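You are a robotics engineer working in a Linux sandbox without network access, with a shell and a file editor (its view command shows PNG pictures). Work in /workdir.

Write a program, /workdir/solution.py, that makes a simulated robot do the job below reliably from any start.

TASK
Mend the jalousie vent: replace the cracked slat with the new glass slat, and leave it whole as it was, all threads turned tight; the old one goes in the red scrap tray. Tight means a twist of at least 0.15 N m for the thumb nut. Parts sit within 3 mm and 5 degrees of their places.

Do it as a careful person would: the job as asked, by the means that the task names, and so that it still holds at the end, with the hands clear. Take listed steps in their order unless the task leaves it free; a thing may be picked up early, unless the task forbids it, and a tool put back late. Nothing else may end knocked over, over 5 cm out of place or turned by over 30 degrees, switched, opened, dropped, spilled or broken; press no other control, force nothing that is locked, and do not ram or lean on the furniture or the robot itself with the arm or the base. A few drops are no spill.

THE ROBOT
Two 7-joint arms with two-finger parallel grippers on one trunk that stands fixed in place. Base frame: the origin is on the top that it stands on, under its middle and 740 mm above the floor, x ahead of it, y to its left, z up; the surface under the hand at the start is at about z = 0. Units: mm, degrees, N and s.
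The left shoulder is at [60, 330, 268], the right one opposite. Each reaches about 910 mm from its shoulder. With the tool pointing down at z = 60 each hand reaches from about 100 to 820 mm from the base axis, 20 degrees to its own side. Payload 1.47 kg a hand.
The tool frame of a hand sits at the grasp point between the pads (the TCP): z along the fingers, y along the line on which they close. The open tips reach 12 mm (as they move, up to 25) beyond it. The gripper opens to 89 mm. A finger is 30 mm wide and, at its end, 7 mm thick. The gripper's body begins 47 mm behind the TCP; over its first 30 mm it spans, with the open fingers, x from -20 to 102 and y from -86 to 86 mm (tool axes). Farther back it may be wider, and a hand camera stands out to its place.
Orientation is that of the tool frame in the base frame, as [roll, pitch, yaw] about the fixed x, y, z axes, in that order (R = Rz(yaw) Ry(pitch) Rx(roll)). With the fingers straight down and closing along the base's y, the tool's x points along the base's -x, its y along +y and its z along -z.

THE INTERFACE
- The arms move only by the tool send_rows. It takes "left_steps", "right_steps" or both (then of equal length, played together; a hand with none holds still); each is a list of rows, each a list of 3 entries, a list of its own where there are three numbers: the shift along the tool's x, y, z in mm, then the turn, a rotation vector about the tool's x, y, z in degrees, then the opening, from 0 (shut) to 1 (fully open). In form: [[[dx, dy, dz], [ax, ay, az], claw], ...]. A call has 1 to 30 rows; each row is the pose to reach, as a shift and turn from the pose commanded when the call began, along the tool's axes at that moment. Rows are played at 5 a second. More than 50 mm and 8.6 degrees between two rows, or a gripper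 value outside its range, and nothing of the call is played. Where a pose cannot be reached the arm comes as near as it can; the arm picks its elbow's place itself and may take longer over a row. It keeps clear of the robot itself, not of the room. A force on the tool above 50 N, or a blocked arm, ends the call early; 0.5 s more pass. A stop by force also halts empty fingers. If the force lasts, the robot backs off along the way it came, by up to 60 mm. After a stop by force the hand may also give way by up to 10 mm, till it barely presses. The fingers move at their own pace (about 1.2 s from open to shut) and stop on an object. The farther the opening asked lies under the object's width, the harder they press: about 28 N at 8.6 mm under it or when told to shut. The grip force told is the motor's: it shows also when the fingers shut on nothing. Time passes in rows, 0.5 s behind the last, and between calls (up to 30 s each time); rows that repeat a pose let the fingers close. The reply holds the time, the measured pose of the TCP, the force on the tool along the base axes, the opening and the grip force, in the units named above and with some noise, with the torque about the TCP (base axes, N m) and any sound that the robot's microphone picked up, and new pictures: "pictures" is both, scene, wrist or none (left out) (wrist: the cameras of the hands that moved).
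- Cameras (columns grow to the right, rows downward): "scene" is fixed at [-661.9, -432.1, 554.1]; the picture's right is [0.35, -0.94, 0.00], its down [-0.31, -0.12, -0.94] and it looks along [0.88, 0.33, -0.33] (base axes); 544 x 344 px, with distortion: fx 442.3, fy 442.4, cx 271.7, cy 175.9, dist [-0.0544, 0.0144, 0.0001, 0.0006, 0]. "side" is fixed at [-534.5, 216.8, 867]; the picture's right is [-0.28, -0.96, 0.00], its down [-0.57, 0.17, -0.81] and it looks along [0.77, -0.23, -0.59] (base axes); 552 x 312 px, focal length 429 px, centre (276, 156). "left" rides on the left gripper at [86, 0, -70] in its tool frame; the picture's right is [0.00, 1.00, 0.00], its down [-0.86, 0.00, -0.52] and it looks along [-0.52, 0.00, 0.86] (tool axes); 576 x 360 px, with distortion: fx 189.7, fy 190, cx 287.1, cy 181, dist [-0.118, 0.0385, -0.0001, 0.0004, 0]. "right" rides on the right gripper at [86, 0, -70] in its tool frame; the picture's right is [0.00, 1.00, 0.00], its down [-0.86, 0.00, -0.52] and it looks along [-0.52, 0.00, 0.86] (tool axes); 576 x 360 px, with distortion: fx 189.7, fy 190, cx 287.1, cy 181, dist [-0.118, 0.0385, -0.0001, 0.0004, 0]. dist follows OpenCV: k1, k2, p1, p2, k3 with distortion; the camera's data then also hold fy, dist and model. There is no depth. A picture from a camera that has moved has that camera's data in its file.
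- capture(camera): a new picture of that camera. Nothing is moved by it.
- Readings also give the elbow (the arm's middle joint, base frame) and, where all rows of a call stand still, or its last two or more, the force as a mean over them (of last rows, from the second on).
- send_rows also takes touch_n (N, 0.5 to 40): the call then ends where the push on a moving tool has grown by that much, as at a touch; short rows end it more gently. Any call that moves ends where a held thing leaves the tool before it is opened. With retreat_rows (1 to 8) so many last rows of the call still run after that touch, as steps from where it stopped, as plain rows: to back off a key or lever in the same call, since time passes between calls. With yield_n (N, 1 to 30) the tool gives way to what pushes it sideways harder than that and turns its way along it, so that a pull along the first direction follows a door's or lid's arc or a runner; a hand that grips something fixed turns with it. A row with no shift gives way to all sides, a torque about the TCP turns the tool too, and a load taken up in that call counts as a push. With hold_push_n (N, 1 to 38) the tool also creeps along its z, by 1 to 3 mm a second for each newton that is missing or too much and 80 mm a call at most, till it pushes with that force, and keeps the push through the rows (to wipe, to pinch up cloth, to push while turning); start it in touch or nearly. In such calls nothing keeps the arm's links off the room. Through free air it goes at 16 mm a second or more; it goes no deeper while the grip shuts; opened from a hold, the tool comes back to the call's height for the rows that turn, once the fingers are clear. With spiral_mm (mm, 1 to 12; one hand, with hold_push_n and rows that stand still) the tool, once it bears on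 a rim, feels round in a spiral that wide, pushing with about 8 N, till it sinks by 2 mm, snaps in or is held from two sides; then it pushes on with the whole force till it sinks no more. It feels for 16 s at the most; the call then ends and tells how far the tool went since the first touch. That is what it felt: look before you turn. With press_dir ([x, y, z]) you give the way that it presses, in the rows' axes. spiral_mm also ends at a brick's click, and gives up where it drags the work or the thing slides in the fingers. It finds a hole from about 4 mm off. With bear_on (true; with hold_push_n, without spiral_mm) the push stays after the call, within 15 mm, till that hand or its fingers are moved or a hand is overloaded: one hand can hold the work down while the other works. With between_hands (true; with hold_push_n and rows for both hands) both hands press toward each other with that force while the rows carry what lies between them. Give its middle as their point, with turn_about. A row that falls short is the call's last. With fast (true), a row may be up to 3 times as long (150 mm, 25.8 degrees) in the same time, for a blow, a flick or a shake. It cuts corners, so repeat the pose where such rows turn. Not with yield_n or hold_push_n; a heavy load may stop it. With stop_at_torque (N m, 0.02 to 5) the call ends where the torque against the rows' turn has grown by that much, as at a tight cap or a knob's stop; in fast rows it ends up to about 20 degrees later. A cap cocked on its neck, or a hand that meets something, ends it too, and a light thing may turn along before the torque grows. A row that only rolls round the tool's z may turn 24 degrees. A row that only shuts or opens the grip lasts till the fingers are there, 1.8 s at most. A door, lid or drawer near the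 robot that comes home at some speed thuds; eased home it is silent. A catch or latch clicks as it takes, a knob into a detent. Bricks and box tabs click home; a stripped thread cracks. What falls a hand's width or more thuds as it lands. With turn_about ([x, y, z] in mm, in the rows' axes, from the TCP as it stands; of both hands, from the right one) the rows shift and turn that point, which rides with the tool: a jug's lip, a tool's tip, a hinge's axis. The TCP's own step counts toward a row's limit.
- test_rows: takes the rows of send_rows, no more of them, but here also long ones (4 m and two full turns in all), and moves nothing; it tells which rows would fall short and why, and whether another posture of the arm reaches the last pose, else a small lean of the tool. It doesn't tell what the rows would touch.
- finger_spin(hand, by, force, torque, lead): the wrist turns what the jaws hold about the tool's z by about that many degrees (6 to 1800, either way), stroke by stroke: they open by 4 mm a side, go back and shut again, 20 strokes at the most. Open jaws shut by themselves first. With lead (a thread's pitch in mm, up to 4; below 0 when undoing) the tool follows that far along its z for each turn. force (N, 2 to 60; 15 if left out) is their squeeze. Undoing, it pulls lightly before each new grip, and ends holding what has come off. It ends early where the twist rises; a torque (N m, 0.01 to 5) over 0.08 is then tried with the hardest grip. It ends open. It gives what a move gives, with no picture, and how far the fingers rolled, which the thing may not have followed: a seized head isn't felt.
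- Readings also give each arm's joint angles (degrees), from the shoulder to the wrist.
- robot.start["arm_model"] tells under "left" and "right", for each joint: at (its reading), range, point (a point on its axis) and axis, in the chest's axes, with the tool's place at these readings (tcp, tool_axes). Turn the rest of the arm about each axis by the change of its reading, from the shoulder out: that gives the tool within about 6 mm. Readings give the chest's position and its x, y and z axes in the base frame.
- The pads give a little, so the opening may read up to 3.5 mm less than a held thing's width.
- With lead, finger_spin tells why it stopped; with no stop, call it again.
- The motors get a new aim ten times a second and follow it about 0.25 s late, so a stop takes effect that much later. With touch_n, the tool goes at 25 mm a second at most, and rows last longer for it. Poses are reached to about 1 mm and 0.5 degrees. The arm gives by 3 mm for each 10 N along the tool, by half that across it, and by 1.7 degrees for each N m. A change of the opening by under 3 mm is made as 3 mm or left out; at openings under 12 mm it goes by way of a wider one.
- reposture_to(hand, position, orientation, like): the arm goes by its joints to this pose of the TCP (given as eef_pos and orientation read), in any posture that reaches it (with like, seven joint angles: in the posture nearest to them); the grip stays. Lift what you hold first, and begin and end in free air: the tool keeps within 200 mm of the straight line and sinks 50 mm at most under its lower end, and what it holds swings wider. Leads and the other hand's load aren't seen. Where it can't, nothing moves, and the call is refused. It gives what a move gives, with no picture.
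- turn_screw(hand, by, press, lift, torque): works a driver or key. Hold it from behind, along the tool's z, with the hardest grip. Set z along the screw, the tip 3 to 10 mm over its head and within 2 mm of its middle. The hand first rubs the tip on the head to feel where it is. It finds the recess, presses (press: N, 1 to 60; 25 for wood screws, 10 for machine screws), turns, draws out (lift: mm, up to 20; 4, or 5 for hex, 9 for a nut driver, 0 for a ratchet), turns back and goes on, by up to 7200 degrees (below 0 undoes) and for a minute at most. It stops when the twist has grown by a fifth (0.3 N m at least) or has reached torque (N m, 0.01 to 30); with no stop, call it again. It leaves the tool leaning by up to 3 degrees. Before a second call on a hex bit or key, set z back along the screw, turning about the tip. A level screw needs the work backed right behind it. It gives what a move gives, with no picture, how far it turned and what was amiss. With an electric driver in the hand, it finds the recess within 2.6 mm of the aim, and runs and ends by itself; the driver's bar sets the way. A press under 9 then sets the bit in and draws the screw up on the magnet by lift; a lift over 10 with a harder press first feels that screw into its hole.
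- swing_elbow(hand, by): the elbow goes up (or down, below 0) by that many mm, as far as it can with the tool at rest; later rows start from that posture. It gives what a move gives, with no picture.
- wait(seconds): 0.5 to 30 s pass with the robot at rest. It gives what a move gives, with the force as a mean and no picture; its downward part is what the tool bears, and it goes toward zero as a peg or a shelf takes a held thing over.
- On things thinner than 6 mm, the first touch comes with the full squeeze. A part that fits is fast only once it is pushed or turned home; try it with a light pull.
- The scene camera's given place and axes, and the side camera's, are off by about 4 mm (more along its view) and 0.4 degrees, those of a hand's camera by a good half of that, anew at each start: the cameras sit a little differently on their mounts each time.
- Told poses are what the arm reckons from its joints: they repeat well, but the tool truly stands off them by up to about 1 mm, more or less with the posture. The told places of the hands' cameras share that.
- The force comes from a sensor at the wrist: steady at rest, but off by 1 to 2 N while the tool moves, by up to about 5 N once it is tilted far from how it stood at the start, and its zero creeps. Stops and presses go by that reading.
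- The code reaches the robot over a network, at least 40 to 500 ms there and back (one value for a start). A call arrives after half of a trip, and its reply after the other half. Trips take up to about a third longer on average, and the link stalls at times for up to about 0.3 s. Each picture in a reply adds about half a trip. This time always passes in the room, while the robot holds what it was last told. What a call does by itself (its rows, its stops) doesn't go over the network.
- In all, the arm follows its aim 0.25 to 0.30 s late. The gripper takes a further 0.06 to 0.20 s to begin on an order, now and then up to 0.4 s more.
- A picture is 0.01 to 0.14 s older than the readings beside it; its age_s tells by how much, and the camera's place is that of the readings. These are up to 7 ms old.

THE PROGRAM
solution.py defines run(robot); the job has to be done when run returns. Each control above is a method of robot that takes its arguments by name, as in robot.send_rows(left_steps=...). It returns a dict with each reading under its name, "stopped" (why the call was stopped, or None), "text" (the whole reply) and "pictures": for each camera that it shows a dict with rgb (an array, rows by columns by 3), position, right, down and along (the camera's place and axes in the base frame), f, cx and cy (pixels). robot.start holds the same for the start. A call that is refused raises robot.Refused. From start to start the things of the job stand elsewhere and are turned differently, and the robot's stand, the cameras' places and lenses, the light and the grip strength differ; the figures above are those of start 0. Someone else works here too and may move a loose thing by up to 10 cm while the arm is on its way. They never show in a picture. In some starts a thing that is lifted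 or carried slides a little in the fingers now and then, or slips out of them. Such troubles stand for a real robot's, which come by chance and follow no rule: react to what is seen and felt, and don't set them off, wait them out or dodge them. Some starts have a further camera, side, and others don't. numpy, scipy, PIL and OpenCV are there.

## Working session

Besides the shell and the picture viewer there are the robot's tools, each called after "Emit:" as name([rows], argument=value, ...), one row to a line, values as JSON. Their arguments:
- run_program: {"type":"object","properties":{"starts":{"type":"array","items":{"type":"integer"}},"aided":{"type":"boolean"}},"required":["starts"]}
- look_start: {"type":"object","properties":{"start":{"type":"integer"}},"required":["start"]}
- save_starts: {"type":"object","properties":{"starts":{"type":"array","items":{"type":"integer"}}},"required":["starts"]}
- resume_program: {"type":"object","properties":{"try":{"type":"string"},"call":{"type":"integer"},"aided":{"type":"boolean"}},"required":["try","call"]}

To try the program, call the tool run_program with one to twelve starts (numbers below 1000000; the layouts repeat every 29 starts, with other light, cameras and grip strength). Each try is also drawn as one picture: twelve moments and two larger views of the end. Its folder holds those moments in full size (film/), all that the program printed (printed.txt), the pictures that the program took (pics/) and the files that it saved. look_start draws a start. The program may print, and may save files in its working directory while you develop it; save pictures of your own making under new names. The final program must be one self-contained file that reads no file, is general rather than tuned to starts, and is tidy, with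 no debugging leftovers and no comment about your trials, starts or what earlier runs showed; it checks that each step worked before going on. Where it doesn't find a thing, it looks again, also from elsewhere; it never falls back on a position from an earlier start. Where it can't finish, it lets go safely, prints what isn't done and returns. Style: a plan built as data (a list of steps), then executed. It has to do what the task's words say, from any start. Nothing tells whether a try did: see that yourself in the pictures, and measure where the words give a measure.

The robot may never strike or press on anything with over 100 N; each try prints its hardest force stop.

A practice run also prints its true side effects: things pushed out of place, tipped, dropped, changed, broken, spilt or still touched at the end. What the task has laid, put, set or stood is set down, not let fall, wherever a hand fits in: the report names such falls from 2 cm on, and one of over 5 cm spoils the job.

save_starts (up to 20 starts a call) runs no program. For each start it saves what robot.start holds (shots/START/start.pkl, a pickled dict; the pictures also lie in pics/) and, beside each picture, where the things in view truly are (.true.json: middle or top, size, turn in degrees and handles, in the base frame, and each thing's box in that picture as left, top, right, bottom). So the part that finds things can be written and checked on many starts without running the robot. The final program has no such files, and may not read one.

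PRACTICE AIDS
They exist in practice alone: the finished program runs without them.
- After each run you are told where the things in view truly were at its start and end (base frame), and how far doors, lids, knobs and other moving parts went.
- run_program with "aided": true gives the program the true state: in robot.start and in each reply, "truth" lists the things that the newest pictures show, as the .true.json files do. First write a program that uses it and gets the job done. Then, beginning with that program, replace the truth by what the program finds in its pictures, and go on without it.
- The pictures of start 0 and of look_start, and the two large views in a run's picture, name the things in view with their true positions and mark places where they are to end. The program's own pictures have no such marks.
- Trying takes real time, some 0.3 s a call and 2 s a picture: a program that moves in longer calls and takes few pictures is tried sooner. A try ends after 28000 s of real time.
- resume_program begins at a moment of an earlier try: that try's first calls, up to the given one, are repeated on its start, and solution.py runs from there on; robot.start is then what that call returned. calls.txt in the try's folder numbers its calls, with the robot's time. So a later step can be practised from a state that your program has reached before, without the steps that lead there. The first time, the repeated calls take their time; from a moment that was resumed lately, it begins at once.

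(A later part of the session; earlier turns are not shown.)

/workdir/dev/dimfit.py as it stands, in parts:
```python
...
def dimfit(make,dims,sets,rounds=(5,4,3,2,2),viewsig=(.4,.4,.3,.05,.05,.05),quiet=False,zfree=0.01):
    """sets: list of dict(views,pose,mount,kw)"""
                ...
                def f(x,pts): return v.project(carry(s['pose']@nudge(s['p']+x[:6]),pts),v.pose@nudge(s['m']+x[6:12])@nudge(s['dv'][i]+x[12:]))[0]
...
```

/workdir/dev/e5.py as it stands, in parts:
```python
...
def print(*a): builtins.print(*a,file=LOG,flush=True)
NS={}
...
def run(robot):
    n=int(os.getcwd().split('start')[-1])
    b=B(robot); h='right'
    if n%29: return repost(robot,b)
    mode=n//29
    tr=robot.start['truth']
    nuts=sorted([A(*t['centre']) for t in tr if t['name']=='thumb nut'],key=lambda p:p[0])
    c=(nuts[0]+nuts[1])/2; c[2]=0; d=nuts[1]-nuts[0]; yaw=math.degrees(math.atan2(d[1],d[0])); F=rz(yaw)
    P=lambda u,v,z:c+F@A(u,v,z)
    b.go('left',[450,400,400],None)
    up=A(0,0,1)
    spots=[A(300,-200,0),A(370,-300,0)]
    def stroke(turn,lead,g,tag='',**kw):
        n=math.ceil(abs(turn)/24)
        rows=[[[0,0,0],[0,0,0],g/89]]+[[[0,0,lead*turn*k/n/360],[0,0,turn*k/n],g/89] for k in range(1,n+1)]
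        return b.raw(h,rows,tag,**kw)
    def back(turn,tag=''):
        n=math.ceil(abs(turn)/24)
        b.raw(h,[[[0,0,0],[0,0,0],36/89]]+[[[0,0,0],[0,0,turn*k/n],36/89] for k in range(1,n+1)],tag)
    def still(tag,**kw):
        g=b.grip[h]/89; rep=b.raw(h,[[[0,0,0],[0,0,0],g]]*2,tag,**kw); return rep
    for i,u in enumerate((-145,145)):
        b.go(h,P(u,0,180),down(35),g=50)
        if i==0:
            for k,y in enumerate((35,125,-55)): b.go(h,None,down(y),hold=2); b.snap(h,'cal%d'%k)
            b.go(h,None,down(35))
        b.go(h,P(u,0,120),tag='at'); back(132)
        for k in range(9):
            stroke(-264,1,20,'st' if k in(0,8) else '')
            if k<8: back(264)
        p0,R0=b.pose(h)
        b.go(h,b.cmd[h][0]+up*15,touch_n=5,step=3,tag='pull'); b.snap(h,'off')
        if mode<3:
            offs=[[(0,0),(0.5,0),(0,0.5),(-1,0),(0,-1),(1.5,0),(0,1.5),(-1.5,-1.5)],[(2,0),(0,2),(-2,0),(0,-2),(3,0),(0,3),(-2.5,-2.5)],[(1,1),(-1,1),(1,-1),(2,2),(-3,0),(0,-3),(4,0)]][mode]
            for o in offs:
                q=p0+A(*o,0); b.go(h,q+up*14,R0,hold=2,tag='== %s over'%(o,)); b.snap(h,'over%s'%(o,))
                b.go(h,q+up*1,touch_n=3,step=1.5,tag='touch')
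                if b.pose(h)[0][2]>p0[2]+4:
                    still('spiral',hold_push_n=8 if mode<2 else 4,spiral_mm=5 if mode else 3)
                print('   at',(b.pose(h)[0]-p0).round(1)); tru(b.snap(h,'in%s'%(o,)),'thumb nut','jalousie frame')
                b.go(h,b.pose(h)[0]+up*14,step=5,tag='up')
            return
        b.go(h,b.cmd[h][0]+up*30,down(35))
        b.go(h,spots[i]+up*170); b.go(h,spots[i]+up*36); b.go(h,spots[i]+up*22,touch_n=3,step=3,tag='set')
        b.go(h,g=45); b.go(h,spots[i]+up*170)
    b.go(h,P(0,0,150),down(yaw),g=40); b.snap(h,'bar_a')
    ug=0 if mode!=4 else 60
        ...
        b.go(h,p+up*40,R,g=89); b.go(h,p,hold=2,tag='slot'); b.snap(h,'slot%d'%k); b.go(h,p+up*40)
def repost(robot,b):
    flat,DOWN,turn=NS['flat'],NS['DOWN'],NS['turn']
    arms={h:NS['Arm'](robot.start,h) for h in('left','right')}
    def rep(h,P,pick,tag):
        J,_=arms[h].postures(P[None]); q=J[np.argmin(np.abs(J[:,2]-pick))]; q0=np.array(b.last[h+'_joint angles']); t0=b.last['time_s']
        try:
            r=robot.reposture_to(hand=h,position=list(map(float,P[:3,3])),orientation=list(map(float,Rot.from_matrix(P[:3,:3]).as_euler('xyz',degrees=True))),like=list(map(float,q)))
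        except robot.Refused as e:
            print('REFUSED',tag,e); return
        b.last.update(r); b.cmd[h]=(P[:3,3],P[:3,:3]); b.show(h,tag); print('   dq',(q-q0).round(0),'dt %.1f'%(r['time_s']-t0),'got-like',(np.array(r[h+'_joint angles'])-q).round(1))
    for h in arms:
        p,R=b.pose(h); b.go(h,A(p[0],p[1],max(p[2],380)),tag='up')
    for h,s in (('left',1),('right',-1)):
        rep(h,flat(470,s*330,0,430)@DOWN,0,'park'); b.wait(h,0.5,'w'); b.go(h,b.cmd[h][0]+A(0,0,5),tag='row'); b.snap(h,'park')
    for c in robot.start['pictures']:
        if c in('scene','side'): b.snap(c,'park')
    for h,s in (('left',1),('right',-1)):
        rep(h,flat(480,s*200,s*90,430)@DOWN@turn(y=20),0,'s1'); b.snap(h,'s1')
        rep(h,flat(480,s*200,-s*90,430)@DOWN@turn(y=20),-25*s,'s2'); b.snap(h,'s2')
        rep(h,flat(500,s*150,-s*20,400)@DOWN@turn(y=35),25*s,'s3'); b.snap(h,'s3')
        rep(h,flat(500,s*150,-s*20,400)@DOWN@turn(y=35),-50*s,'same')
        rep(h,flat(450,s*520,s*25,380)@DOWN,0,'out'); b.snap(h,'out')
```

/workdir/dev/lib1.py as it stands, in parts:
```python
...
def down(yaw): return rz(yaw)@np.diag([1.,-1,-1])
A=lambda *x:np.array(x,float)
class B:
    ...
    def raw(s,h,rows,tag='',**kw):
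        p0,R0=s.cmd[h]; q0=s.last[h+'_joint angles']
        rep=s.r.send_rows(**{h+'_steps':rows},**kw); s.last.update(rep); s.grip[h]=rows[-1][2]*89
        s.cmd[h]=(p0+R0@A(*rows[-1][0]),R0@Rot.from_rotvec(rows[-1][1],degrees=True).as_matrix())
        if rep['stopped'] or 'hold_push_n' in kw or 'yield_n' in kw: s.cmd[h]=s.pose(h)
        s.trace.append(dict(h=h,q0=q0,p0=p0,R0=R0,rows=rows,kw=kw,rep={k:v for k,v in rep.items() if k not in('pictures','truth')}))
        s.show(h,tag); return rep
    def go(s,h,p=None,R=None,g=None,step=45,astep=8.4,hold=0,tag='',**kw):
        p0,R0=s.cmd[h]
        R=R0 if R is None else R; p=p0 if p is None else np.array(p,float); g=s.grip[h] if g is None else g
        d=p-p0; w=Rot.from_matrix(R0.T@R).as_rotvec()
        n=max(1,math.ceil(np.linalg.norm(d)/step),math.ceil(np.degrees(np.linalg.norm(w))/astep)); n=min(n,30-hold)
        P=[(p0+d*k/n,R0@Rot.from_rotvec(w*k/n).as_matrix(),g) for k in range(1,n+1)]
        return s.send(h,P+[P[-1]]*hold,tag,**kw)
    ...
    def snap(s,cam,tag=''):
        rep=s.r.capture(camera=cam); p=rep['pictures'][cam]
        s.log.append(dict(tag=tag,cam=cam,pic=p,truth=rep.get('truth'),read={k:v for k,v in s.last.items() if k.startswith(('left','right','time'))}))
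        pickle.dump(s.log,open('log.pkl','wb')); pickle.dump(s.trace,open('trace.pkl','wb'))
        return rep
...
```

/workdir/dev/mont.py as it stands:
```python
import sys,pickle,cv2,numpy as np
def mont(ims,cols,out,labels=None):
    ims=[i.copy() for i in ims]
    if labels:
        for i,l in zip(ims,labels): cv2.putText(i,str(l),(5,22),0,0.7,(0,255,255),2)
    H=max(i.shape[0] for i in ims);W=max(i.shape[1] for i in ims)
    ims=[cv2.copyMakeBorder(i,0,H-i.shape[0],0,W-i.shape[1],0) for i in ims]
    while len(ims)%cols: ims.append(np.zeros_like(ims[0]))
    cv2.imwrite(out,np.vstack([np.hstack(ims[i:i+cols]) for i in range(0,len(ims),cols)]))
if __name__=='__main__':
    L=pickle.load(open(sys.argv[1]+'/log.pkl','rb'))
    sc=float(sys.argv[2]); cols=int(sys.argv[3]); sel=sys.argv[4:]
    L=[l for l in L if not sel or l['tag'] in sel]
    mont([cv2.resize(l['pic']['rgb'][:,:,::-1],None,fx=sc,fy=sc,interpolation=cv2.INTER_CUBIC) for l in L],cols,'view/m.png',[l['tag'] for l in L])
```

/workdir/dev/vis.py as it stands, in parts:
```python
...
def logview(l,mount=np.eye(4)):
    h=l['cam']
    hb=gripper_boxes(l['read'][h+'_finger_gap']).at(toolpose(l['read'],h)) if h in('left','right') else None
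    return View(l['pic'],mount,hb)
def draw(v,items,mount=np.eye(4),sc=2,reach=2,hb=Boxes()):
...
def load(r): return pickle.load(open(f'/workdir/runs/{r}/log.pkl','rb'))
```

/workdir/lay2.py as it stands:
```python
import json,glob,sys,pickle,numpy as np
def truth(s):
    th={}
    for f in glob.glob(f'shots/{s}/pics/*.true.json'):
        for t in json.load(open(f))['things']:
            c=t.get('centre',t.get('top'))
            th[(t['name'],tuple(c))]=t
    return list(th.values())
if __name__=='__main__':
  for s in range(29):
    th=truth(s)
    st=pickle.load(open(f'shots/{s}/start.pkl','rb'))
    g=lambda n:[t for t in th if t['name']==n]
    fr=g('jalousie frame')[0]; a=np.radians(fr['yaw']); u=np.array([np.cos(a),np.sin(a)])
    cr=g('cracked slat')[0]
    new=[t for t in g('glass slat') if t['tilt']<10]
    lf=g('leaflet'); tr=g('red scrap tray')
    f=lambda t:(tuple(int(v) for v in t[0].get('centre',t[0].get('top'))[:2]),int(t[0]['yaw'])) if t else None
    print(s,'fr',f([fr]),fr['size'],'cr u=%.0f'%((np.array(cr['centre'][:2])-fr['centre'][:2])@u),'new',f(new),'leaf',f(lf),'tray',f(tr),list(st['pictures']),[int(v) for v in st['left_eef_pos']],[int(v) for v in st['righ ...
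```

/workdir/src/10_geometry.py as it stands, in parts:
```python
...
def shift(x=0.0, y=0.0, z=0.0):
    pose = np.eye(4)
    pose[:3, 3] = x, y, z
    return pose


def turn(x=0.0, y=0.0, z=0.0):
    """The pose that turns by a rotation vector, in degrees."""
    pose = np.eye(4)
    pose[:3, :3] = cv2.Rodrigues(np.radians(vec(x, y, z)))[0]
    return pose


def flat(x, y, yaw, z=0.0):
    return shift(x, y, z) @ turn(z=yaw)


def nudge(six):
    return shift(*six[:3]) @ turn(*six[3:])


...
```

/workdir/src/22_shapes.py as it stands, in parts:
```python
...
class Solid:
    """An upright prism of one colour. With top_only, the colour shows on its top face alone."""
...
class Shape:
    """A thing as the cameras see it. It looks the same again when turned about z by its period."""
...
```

View /workdir/view/m.png

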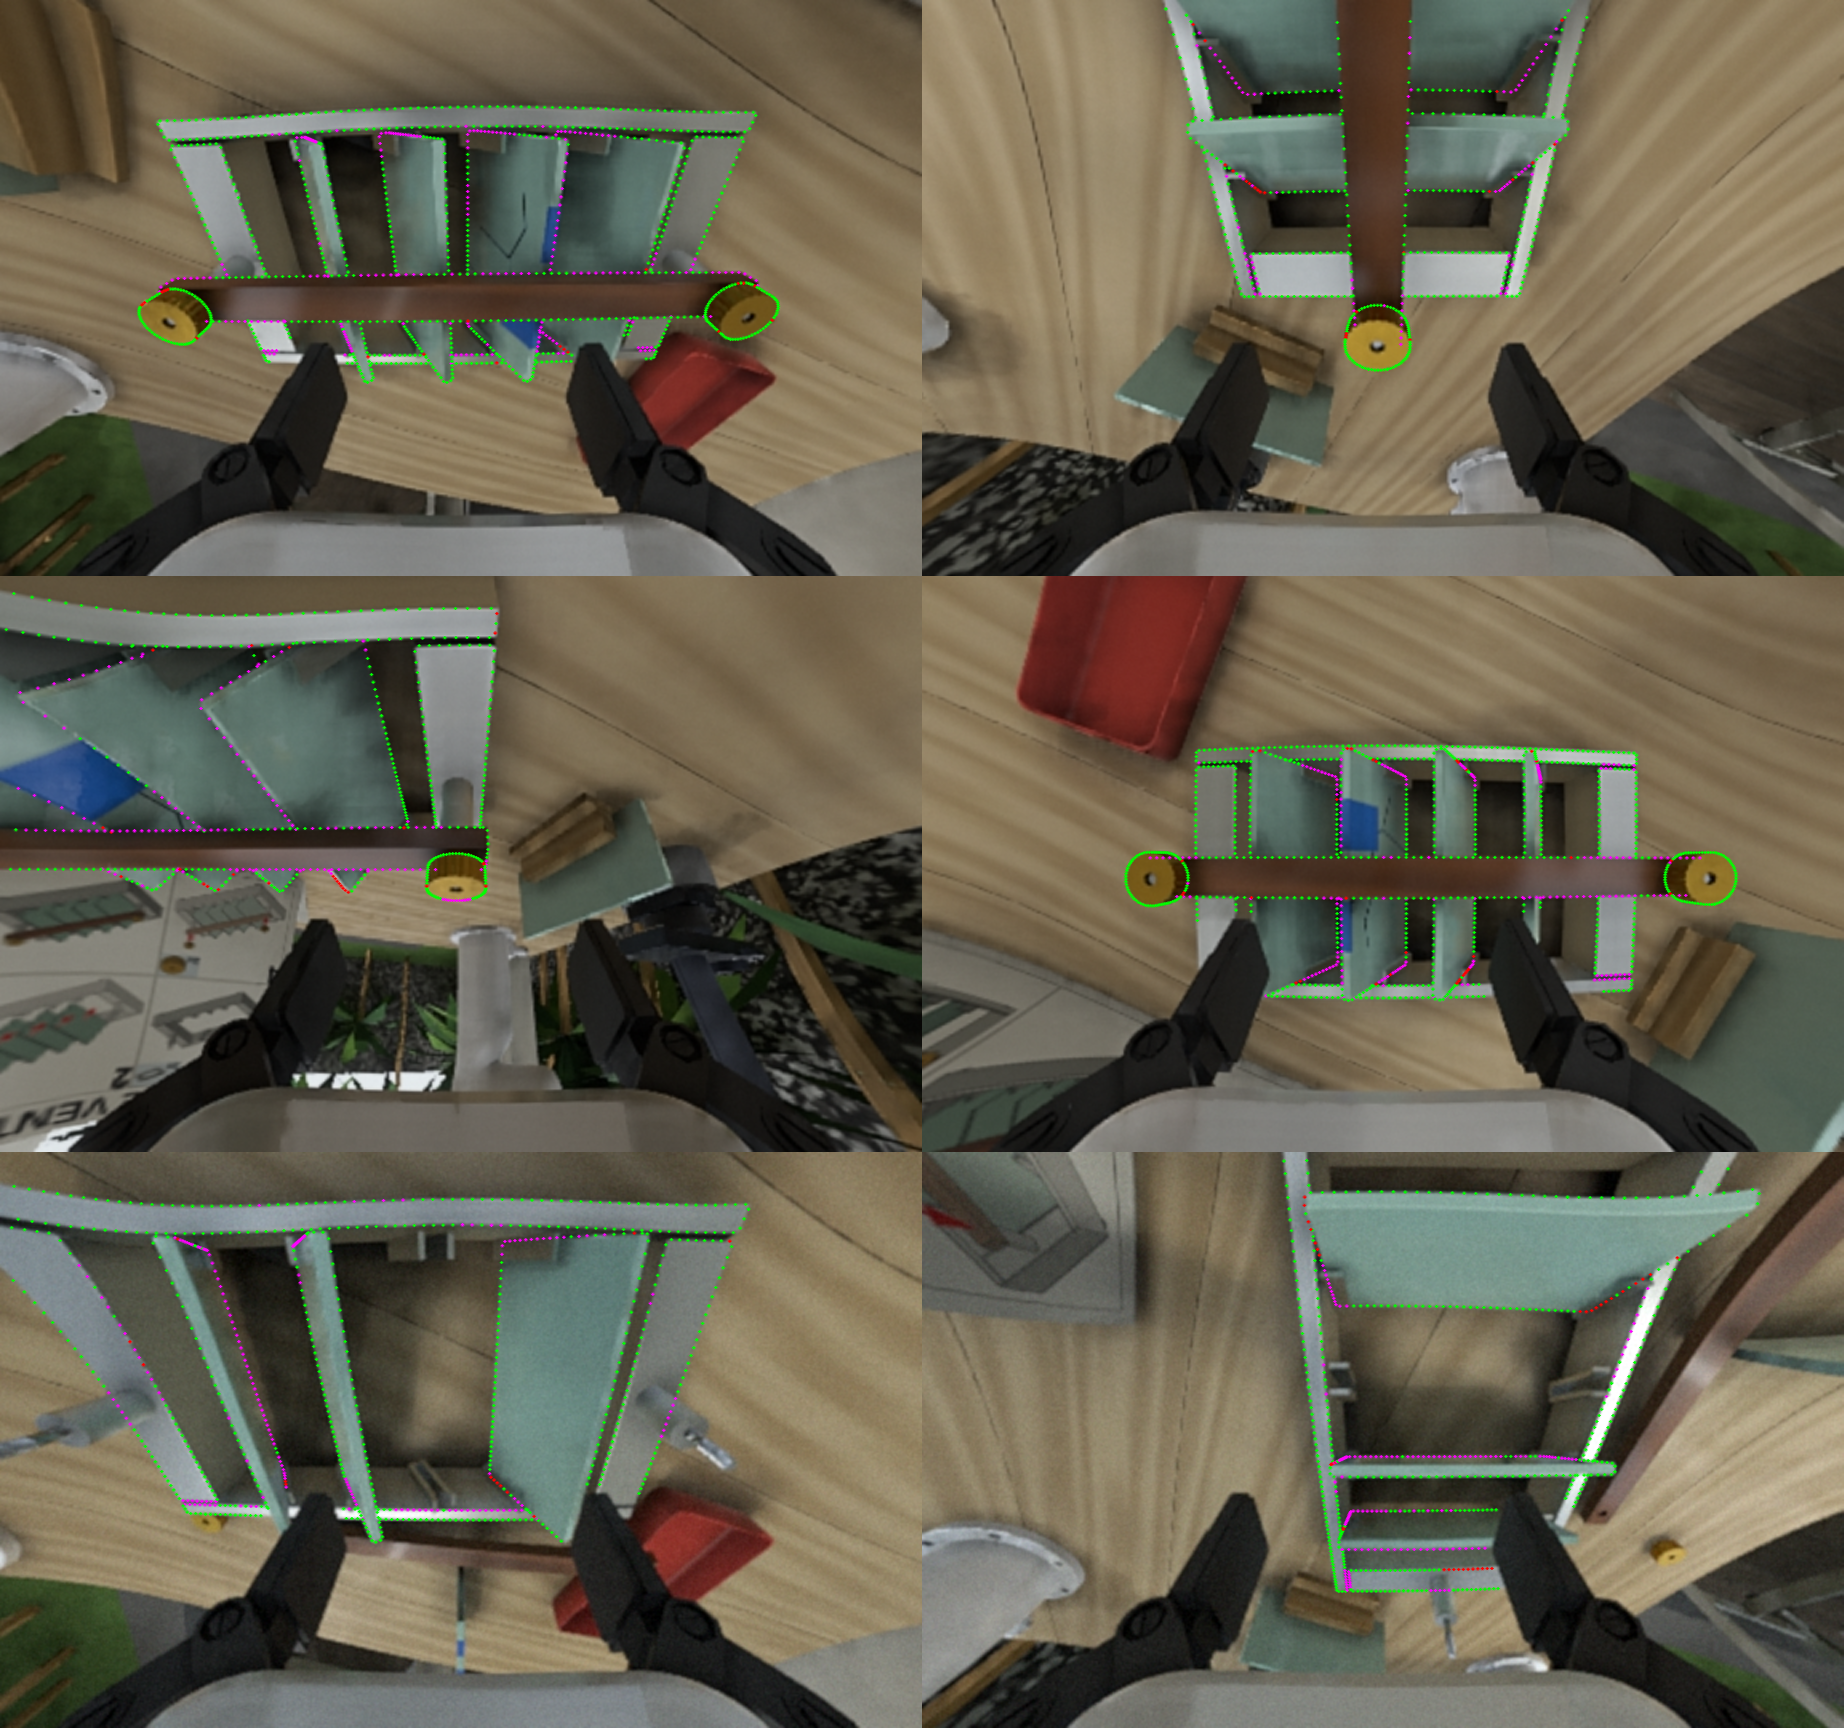

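```bash
cd /workdir
cat > dev/t_dims2.py <<'E'
exec(open('/workdir/dev/vis.py').read()); exec(open('/workdir/dev/dimfit.py').read())
def T(s,name,f=lambda t:True):
    t=[t for t in truth(s) if t['name']==name and f(t)][0]; return flat(*t.get('centre',t.get('top'))[:2],t['yaw'])
def views(s,h): return [logview(l) for l in load(f'007_start{s}') if l['cam']==h]
def leaf(w,l,t,y0,bw,bl,by):
    return Shape([Solid('white',shift(0,y0,0)@turn(x=t)@shift(y=l/2),(w,l,3)),Solid('white',shift(0,by,2),(bw,bl,4))])
sets=[dict(views=views(s,h),pose=T(s,'leaflet')) for s in(8,11,14,21) for h in('left','right')]
d=dimfit(leaf,dict(w=420.1,l=297,t=63,y0=-94,bw=330,bl=180,by=5),sets,rounds=(12,8,6,4,3,2),viewsig=(1,1,1,.1,.1,.1))
ims=[draw(v,[(leaf(**d),s['pose']@nudge(s['p']))],nudge(s['m'])@nudge(s['dv'][i]),1) for s in sets[:4] for i,v in enumerate(s['views']) if i in(0,3)]
def tray(a,b,h): return Shape([Solid('red',shift(z=h/2),(a,b,h))])
sets=[dict(views=views(s,h),pose=T(s,'red scrap tray')) for s in(8,11) for h in('left','right')]
d=dimfit(tray,dict(a=114,b=189,h=35),sets,viewsig=(1,1,1,.1,.1,.1))
ims+=[draw(v,[(tray(**d),s['pose']@nudge(s['p']))],nudge(s['m'])@nudge(s['dv'][i]),1) for s in sets[3:] for i,v in enumerate(s['views']) if i in(0,)]
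mont(ims,3,'view/m.png')
E
python3 dev/t_dims2.py
```

```text
med|r| 0.156 w=421.90(0.65) l=301.22(0.51) t=60.08(0.05) y0=-93.78(3.65) bw=338.16(3.28) bl=189.30(4.70) by=4.09(3.68)
[519.91 -46.45   0.    -0.     0.   -29.55] [-0.8  -0.72  1.93 -0.32  0.03 -0.35] dv rms [0.33 0.28 0.35 0.03 0.04 0.04]
[520.9  -45.88   0.    -0.    -0.   -29.8 ] [-0.33 -0.61  1.22  0.11  0.05 -0.08] dv rms [0.24 0.17 0.4  0.02 0.02 0.01]
[ 645.21  151.22    0.      0.      0.   -102.2 ] [-1.14  0.62  5.75 -0.15  0.26 -0.14] dv rms [0.34 0.25 0.29 0.02 0.02 0.01]
[ 646.9   154.62    0.     -0.     -0.   -102.45] [ 1.55 -0.97 -1.29 -0.09  0.15  0.27] dv rms [0.24 0.34 0.13 0.01 0.01 0.02]
[400.21 295.47   0.    -0.    -0.   -15.11] [ 2.28 -0.94  2.83 -0.16  0.21 -0.1 ] dv rms [0.13 0.42 0.79 0.04 0.02 0.03]
[402.19 297.51  -0.     0.    -0.   -15.22] [ 1.1  -0.12 -0.67 -0.36  0.11 -0.08] dv rms [0.11 0.1  0.05 0.02 0.01 0.01]
[629.11 324.94   0.     0.    -0.    -4.57] [ 0.48  0.63 -0.93 -0.48  0.06  0.05] dv rms [0.26 0.16 0.34 0.02 0.02 0.02]
[628.56 325.57   0.     0.    -0.    -4.57] [ 0.52  0.51 -0.97 -0.08  0.07 -0.03] dv rms [0.06 0.12 0.1  0.02 0.01 0.01]
med|r| 0.225 a=109.88(0.42) b=184.81(0.54) h=34.83(0.61)
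[ 468.86 -471.84   -0.     -0.      0.    -59.94] [-0.31  0.01 -0.55  0.06 -0.04  0.03] dv rms [0.02 0.09 0.04 0.01 0.   0.01]
[ 469.5  -468.61   -0.      0.      0.    -59.61] [ 0.02 -1.58  2.13  0.02  0.02 -0.18] dv rms [0.29 0.28 0.23 0.03 0.03 0.01]
[ 462.61 -279.9     0.      0.      0.   -124.58] [ 0.84  0.37  2.23 -0.17  0.07  0.  ] dv rms [0.27 0.15 0.06 0.01 0.02 0.02]
[ 463.95 -277.35    0.      0.     -0.   -124.49] [ 2.09  0.22  0.49 -0.07  0.04  0.09] dv rms [0.38 0.25 0.22 0.02 0.03 0.01]
```

View /workdir/view/m.png

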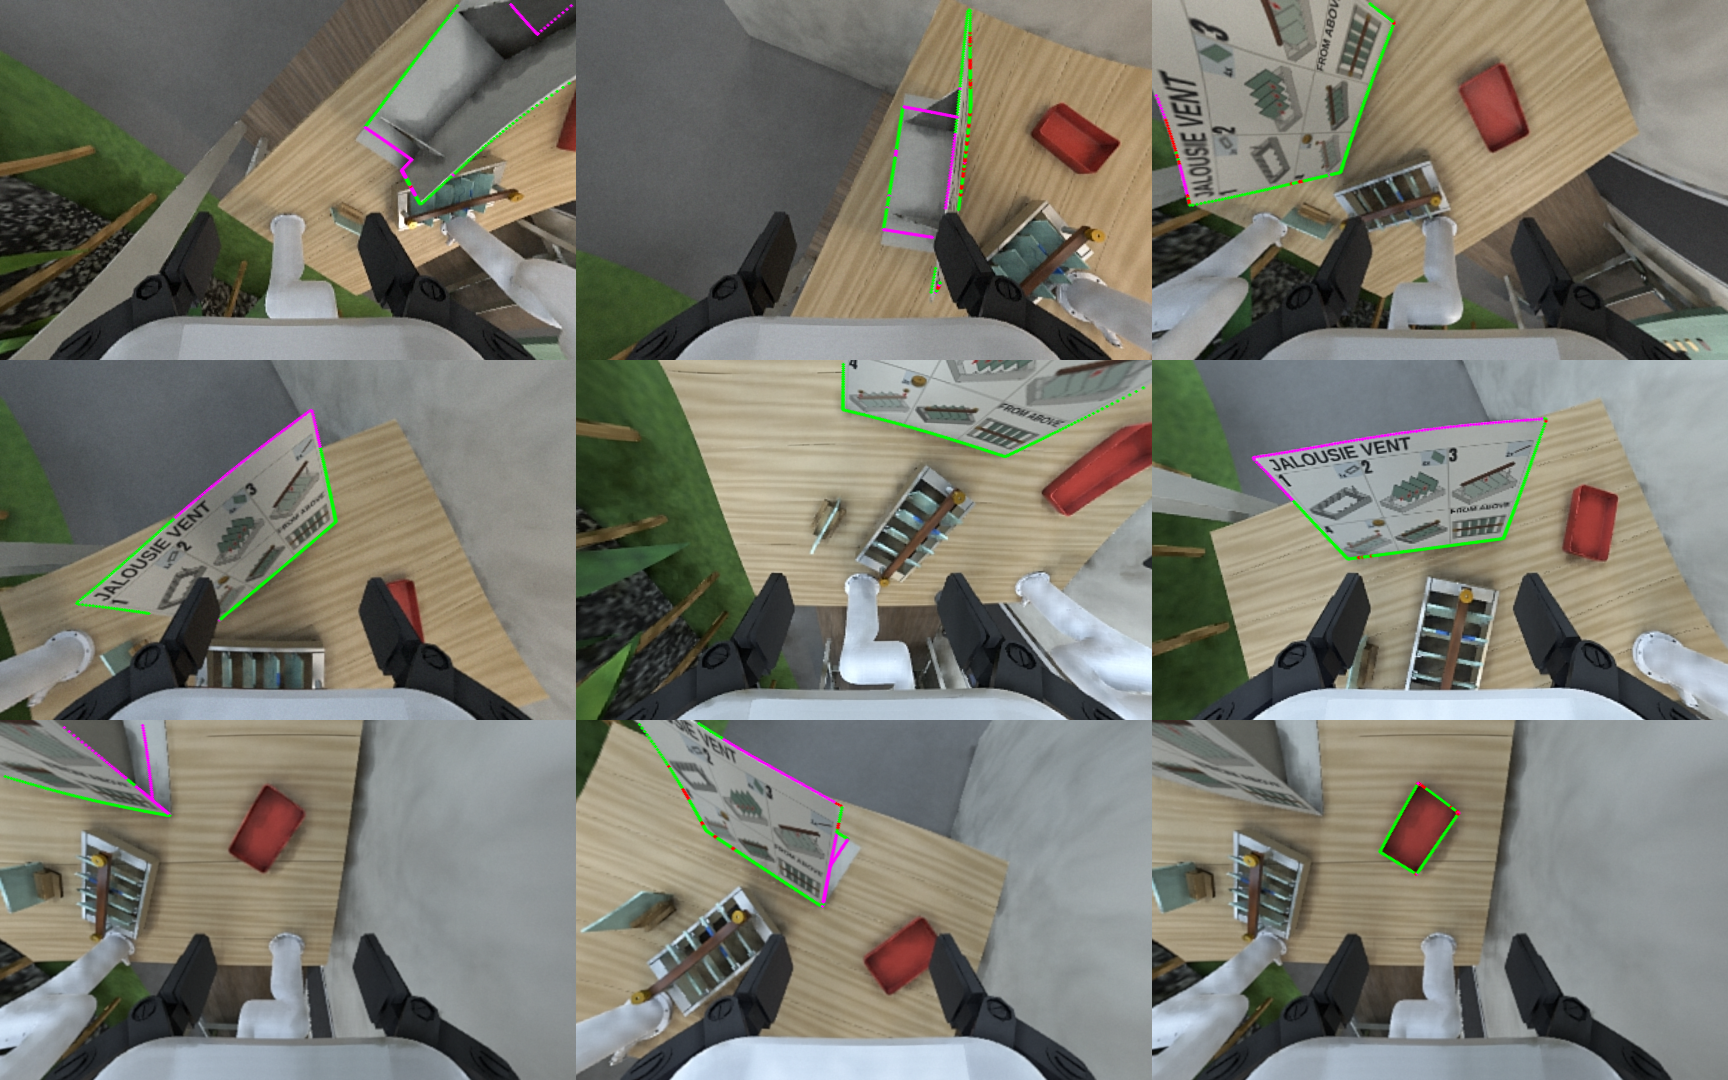

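```bash
cd /workdir
python3 - <<'E'
s=open('dev/e5.py').read()
s=s.replace("""        if i==0:
            for k,y in enumerate((35,125,-55)): b.go(h,None,down(y),hold=2); b.snap(h,'cal%d'%k)
            b.go(h,None,down(35))
""","")
s=s.replace("    b.go('left',[450,400,400],None)\n","    repost(robot,b,True)\n")
s=s.replace("def repost(robot,b):","def repost(robot,b,short=False):")
i=s.index("    for c in robot.start['pictures']:")
s=s[:i]+"""    if short: return
    rep('right',flat(480,-80,90,330)@DOWN,0,'show')
    C=np.eye(4); C[:3]=np.column_stack([A(-1,0,0),A(0,0,-1),A(0,-1,0),A(480,130,380)])
    M=np.eye(4); M[:3]=np.column_stack([A(0,1,0),A(-0.857,0,-0.515),A(-0.515,0,0.857),A(86,0,-70)])
    tilt=NS['turn'](x=-45)
    rep('left',flat(480,130,90,440)@DOWN,0,'see')
    for g in (89,45,28,16,6): b.go('right',g=g,hold=2); b.snap('left','g%d'%g)
    rep('right',flat(480,-80,0,330)@DOWN,0,'show')
    for g in (16,89): b.go('right',g=g,hold=2); b.snap('left','x%d'%g)
    rep('right',flat(480,-80,-60,330)@DOWN,0,'show')
    for g in (16,89): b.go('right',g=g,hold=2); b.snap('left','y%d'%g)
"""
s=s.replace("b.go(h,P(u,0,180),down(35),g=50)","b.go(h,P(u,0,180),down(40),g=50)")
s=s.replace("still('spiral',hold_push_n=8 if mode<2 else 4,spiral_mm=5 if mode else 3)","still('spiral',hold_push_n=8 if mode else 4,spiral_mm=5 if mode else 3)")
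s=s.replace("b.grip[h]/89; rep=b.raw(h,[[[0,0,0],[0,0,0],g]]*2,tag,**kw); return rep","b.grip[h]/89; rep=b.raw(h,[[[0,0,0],[0,0,0],g]]*2,tag,**kw); print('   TEXT',rep['stopped']); return rep")
open('dev/e5.py','w').write(s)
E
cat dev/lib1.py dev/e5.py > solution.py
```

```text
(no output)
```

Emit:
run_program(starts=[0,29,87,116,1], aided=true)

```text
start 0: the program ran to its end; ended at 173 s after 79 calls; force stops 0; side effects: lv nut0 is still touched; picture: runs/008_start0/film.png
truly, at the start (base frame, mm): jalousie frame middle [419.0, -4.0, 53.0], turned 24.0 degrees; glass slat middle [345.0, -37.0, 44.0], turned 24.0 degrees; glass slat middle [395.0, -14.0, 44.0], turned 24.0 degrees; glass slat middle [145.0, -6.0, 48.0], turned -5.0 degrees; glass slat middle [496.0, 31.0, 44.0], turned 24.0 degrees; keeper bar middle [419.0, -4.0, 87.0], turned 24.0 degrees; thumb nut middle [287.0, -64.0, 100.0], turned 24.0 degrees; thumb nut middle [551.0, 56.0, 100.0], turned 24.0 degrees; cracked slat middle [445.0, 9.0, 44.0], turned 24.0 degrees; red scrap tray top [708.0, -91.0, 4.0], turned 5.0 degrees; leaflet middle [590.0, 310.0, 133.0], turned 1.0 degrees; scrap tray middle [708.0, -91.0, 18.0], turned 5.0 degrees; slat holder middle [145.0, -6.0, 17.0], turned -5.0 degrees
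truly, at the end (base frame, mm): jalousie frame middle [412.0, -9.0, 53.0], turned 25.0 degrees; glass slat middle [339.0, -44.0, 44.0], turned 25.0 degrees; glass slat middle [389.0, -20.0, 44.0], turned 25.0 degrees; glass slat middle [145.0, -6.0, 48.0], turned -5.0 degrees; glass slat middle [488.0, 27.0, 44.0], turned 25.0 degrees; keeper bar middle [412.0, -9.0, 87.0], turned 25.0 degrees; thumb nut middle [283.0, -69.0, 120.0], turned -114.0 degrees; thumb nut middle [543.0, 53.0, 100.0], turned 25.0 degrees; cracked slat middle [439.0, 3.0, 44.0], turned 25.0 degrees; red scrap tray top [708.0, -91.0, 4.0], turned 5.0 degrees; slat holder middle [145.0, -6.0, 17.0], turned -5.0 degrees; leaflet middle [590.0, 310.0, 133.0], turned 1.0 degrees; scrap tray middle [708.0, -91.0, 18.0], turned 5.0 degrees

start 29: the program ran to its end; ended at 150 s after 73 calls; force stops 0; side effects: lv nut0 is still touched; picture: runs/008_start29/film.png
truly, at the start (base frame, mm): jalousie frame middle [419.0, -4.0, 53.0], turned 24.0 degrees; glass slat middle [345.0, -37.0, 44.0], turned 24.0 degrees; glass slat middle [395.0, -14.0, 44.0], turned 24.0 degrees; glass slat middle [145.0, -6.0, 48.0], turned -5.0 degrees; glass slat middle [496.0, 31.0, 44.0], turned 24.0 degrees; keeper bar middle [419.0, -4.0, 87.0], turned 24.0 degrees; thumb nut middle [287.0, -64.0, 100.0], turned 24.0 degrees; thumb nut middle [551.0, 56.0, 100.0], turned 24.0 degrees; cracked slat middle [445.0, 9.0, 44.0], turned 24.0 degrees; red scrap tray top [708.0, -91.0, 4.0], turned 5.0 degrees; leaflet middle [590.0, 310.0, 133.0], turned 1.0 degrees; slat holder middle [145.0, -6.0, 17.0], turned -5.0 degrees
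truly, at the end (base frame, mm): jalousie frame middle [413.0, -9.0, 53.0], turned 25.0 degrees; glass slat middle [340.0, -44.0, 44.0], turned 25.0 degrees; glass slat middle [390.0, -20.0, 44.0], turned 25.0 degrees; glass slat middle [145.0, -6.0, 48.0], turned -5.0 degrees; glass slat middle [489.0, 27.0, 44.0], turned 25.0 degrees; keeper bar middle [413.0, -9.0, 87.0], turned 25.0 degrees; thumb nut middle [283.0, -70.0, 120.0], turned -113.0 degrees; thumb nut middle [544.0, 53.0, 100.0], turned 25.0 degrees; cracked slat middle [439.0, 4.0, 44.0], turned 25.0 degrees; red scrap tray top [708.0, -91.0, 4.0], turned 5.0 degrees; slat holder middle [145.0, -6.0, 17.0], turned -5.0 degrees; leaflet middle [590.0, 310.0, 133.0], turned 1.0 degrees; scrap tray middle [708.0, -91.0, 18.0], turned 5.0 degrees

start 87: the program ran to its end; ended at 268 s after 129 calls; force stops 0; side effects: lv keeper is still touched; picture: runs/008_start87/film.png
truly, at the start (base frame, mm): jalousie frame middle [419.0, -4.0, 53.0], turned 24.0 degrees; glass slat middle [345.0, -37.0, 44.0], turned 24.0 degrees; glass slat middle [395.0, -14.0, 44.0], turned 24.0 degrees; glass slat middle [145.0, -6.0, 48.0], turned -5.0 degrees; glass slat middle [496.0, 31.0, 44.0], turned 24.0 degrees; keeper bar middle [419.0, -4.0, 87.0], turned 24.0 degrees; thumb nut middle [287.0, -64.0, 100.0], turned 24.0 degrees; thumb nut middle [551.0, 56.0, 100.0], turned 24.0 degrees; cracked slat middle [445.0, 9.0, 44.0], turned 24.0 degrees; red scrap tray top [708.0, -91.0, 4.0], turned 5.0 degrees; leaflet middle [590.0, 310.0, 133.0], turned 1.0 degrees; slat holder middle [145.0, -6.0, 17.0], turned -5.0 degrees
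truly, at the end (base frame, mm): jalousie frame middle [418.0, -4.0, 53.0], turned 24.0 degrees; glass slat middle [345.0, -38.0, 44.0], turned 24.0 degrees; glass slat middle [395.0, -15.0, 44.0], turned 24.0 degrees; glass slat middle [145.0, -6.0, 48.0], turned -5.0 degrees; glass slat middle [495.0, 31.0, 44.0], turned 24.0 degrees; keeper bar middle [417.0, -5.0, 123.0], turned 25.0 degrees; thumb nut middle [301.0, -200.0, 8.0], turned 106.0 degrees; thumb nut middle [369.0, -300.0, 8.0], turned 101.0 degrees; cracked slat middle [445.0, 8.0, 44.0], turned 24.0 degrees; red scrap tray top [708.0, -91.0, 4.0], turned 5.0 degrees; slat holder middle [145.0, -6.0, 17.0], turned -5.0 degrees; scrap tray middle [708.0, -91.0, 18.0], turned 5.0 degrees; leaflet middle [590.0, 310.0, 133.0], turned 1.0 degrees

start 116: the program ran to its end; ended at 297 s after 128 calls; force stops 0; side effects: lv keeper is still touched; picture: runs/008_start116/film.png
truly, at the start (base frame, mm): jalousie frame middle [419.0, -4.0, 53.0], turned 24.0 degrees; glass slat middle [345.0, -37.0, 44.0], turned 24.0 degrees; glass slat middle [395.0, -14.0, 44.0], turned 24.0 degrees; glass slat middle [145.0, -6.0, 48.0], turned -5.0 degrees; glass slat middle [496.0, 31.0, 44.0], turned 24.0 degrees; keeper bar middle [419.0, -4.0, 87.0], turned 24.0 degrees; thumb nut middle [287.0, -64.0, 100.0], turned 24.0 degrees; thumb nut middle [551.0, 56.0, 100.0], turned 24.0 degrees; cracked slat middle [445.0, 9.0, 44.0], turned 24.0 degrees; red scrap tray top [708.0, -91.0, 4.0], turned 5.0 degrees; leaflet middle [590.0, 310.0, 133.0], turned 1.0 degrees; slat holder middle [145.0, -6.0, 17.0], turned -5.0 degrees
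truly, at the end (base frame, mm): jalousie frame middle [418.0, -8.0, 53.0], turned 23.0 degrees; glass slat middle [344.0, -40.0, 44.0], turned 23.0 degrees; glass slat middle [394.0, -19.0, 44.0], turned 23.0 degrees; glass slat middle [145.0, -6.0, 48.0], turned -5.0 degrees; glass slat middle [495.0, 25.0, 44.0], turned 23.0 degrees; keeper bar middle [414.0, -3.0, 114.0], turned 26.0 degrees; thumb nut middle [284.0, -65.0, 107.0], turned 148.0 degrees; thumb nut middle [370.0, -300.0, 8.0], turned 102.0 degrees; cracked slat middle [445.0, 3.0, 44.0], turned 23.0 degrees; red scrap tray top [708.0, -91.0, 4.0], turned 5.0 degrees; scrap tray middle [708.0, -91.0, 18.0], turned 5.0 degrees; leaflet middle [590.0, 310.0, 133.0], turned 1.0 degrees; slat holder middle [145.0, -6.0, 17.0], turned -5.0 degrees

start 1: the program ran to its end; ended at 40 s after 32 calls; force stops 0; side effects: none; picture: runs/008_start1/film.png
truly, at the start (base frame, mm): jalousie frame middle [491.0, -16.0, 53.0], turned -10.0 degrees; glass slat middle [411.0, -2.0, 44.0], turned -10.0 degrees; glass slat middle [465.0, -11.0, 44.0], turned -10.0 degrees; glass slat middle [205.0, -60.0, 48.0], turned 34.0 degrees; glass slat middle [574.0, -30.0, 44.0], turned -10.0 degrees; keeper bar middle [491.0, -16.0, 87.0], turned -10.0 degrees; thumb nut middle [348.0, 9.0, 100.0], turned -10.0 degrees; thumb nut middle [634.0, -41.0, 100.0], turned -10.0 degrees; cracked slat middle [520.0, -21.0, 44.0], turned -10.0 degrees; red scrap tray top [890.0, 70.0, 4.0], turned 30.0 degrees; leaflet middle [551.0, 236.0, 133.0], turned 3.0 degrees; slat holder middle [205.0, -60.0, 17.0], turned 34.0 degrees
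truly, at the end (base frame, mm): jalousie frame middle [491.0, -16.0, 53.0], turned -10.0 degrees; glass slat middle [411.0, -2.0, 44.0], turned -10.0 degrees; glass slat middle [465.0, -11.0, 44.0], turned -10.0 degrees; glass slat middle [205.0, -60.0, 48.0], turned 34.0 degrees; glass slat middle [574.0, -30.0, 44.0], turned -10.0 degrees; keeper bar middle [491.0, -16.0, 87.0], turned -10.0 degrees; thumb nut middle [348.0, 9.0, 100.0], turned -10.0 degrees; thumb nut middle [634.0, -41.0, 100.0], turned -10.0 degrees; cracked slat middle [520.0, -21.0, 44.0], turned -10.0 degrees; red scrap tray top [890.0, 70.0, 4.0], turned 30.0 degrees; leaflet middle [551.0, 236.0, 133.0], turned 3.0 degrees; slat holder middle [205.0, -60.0, 17.0], turned 34.0 degrees
```

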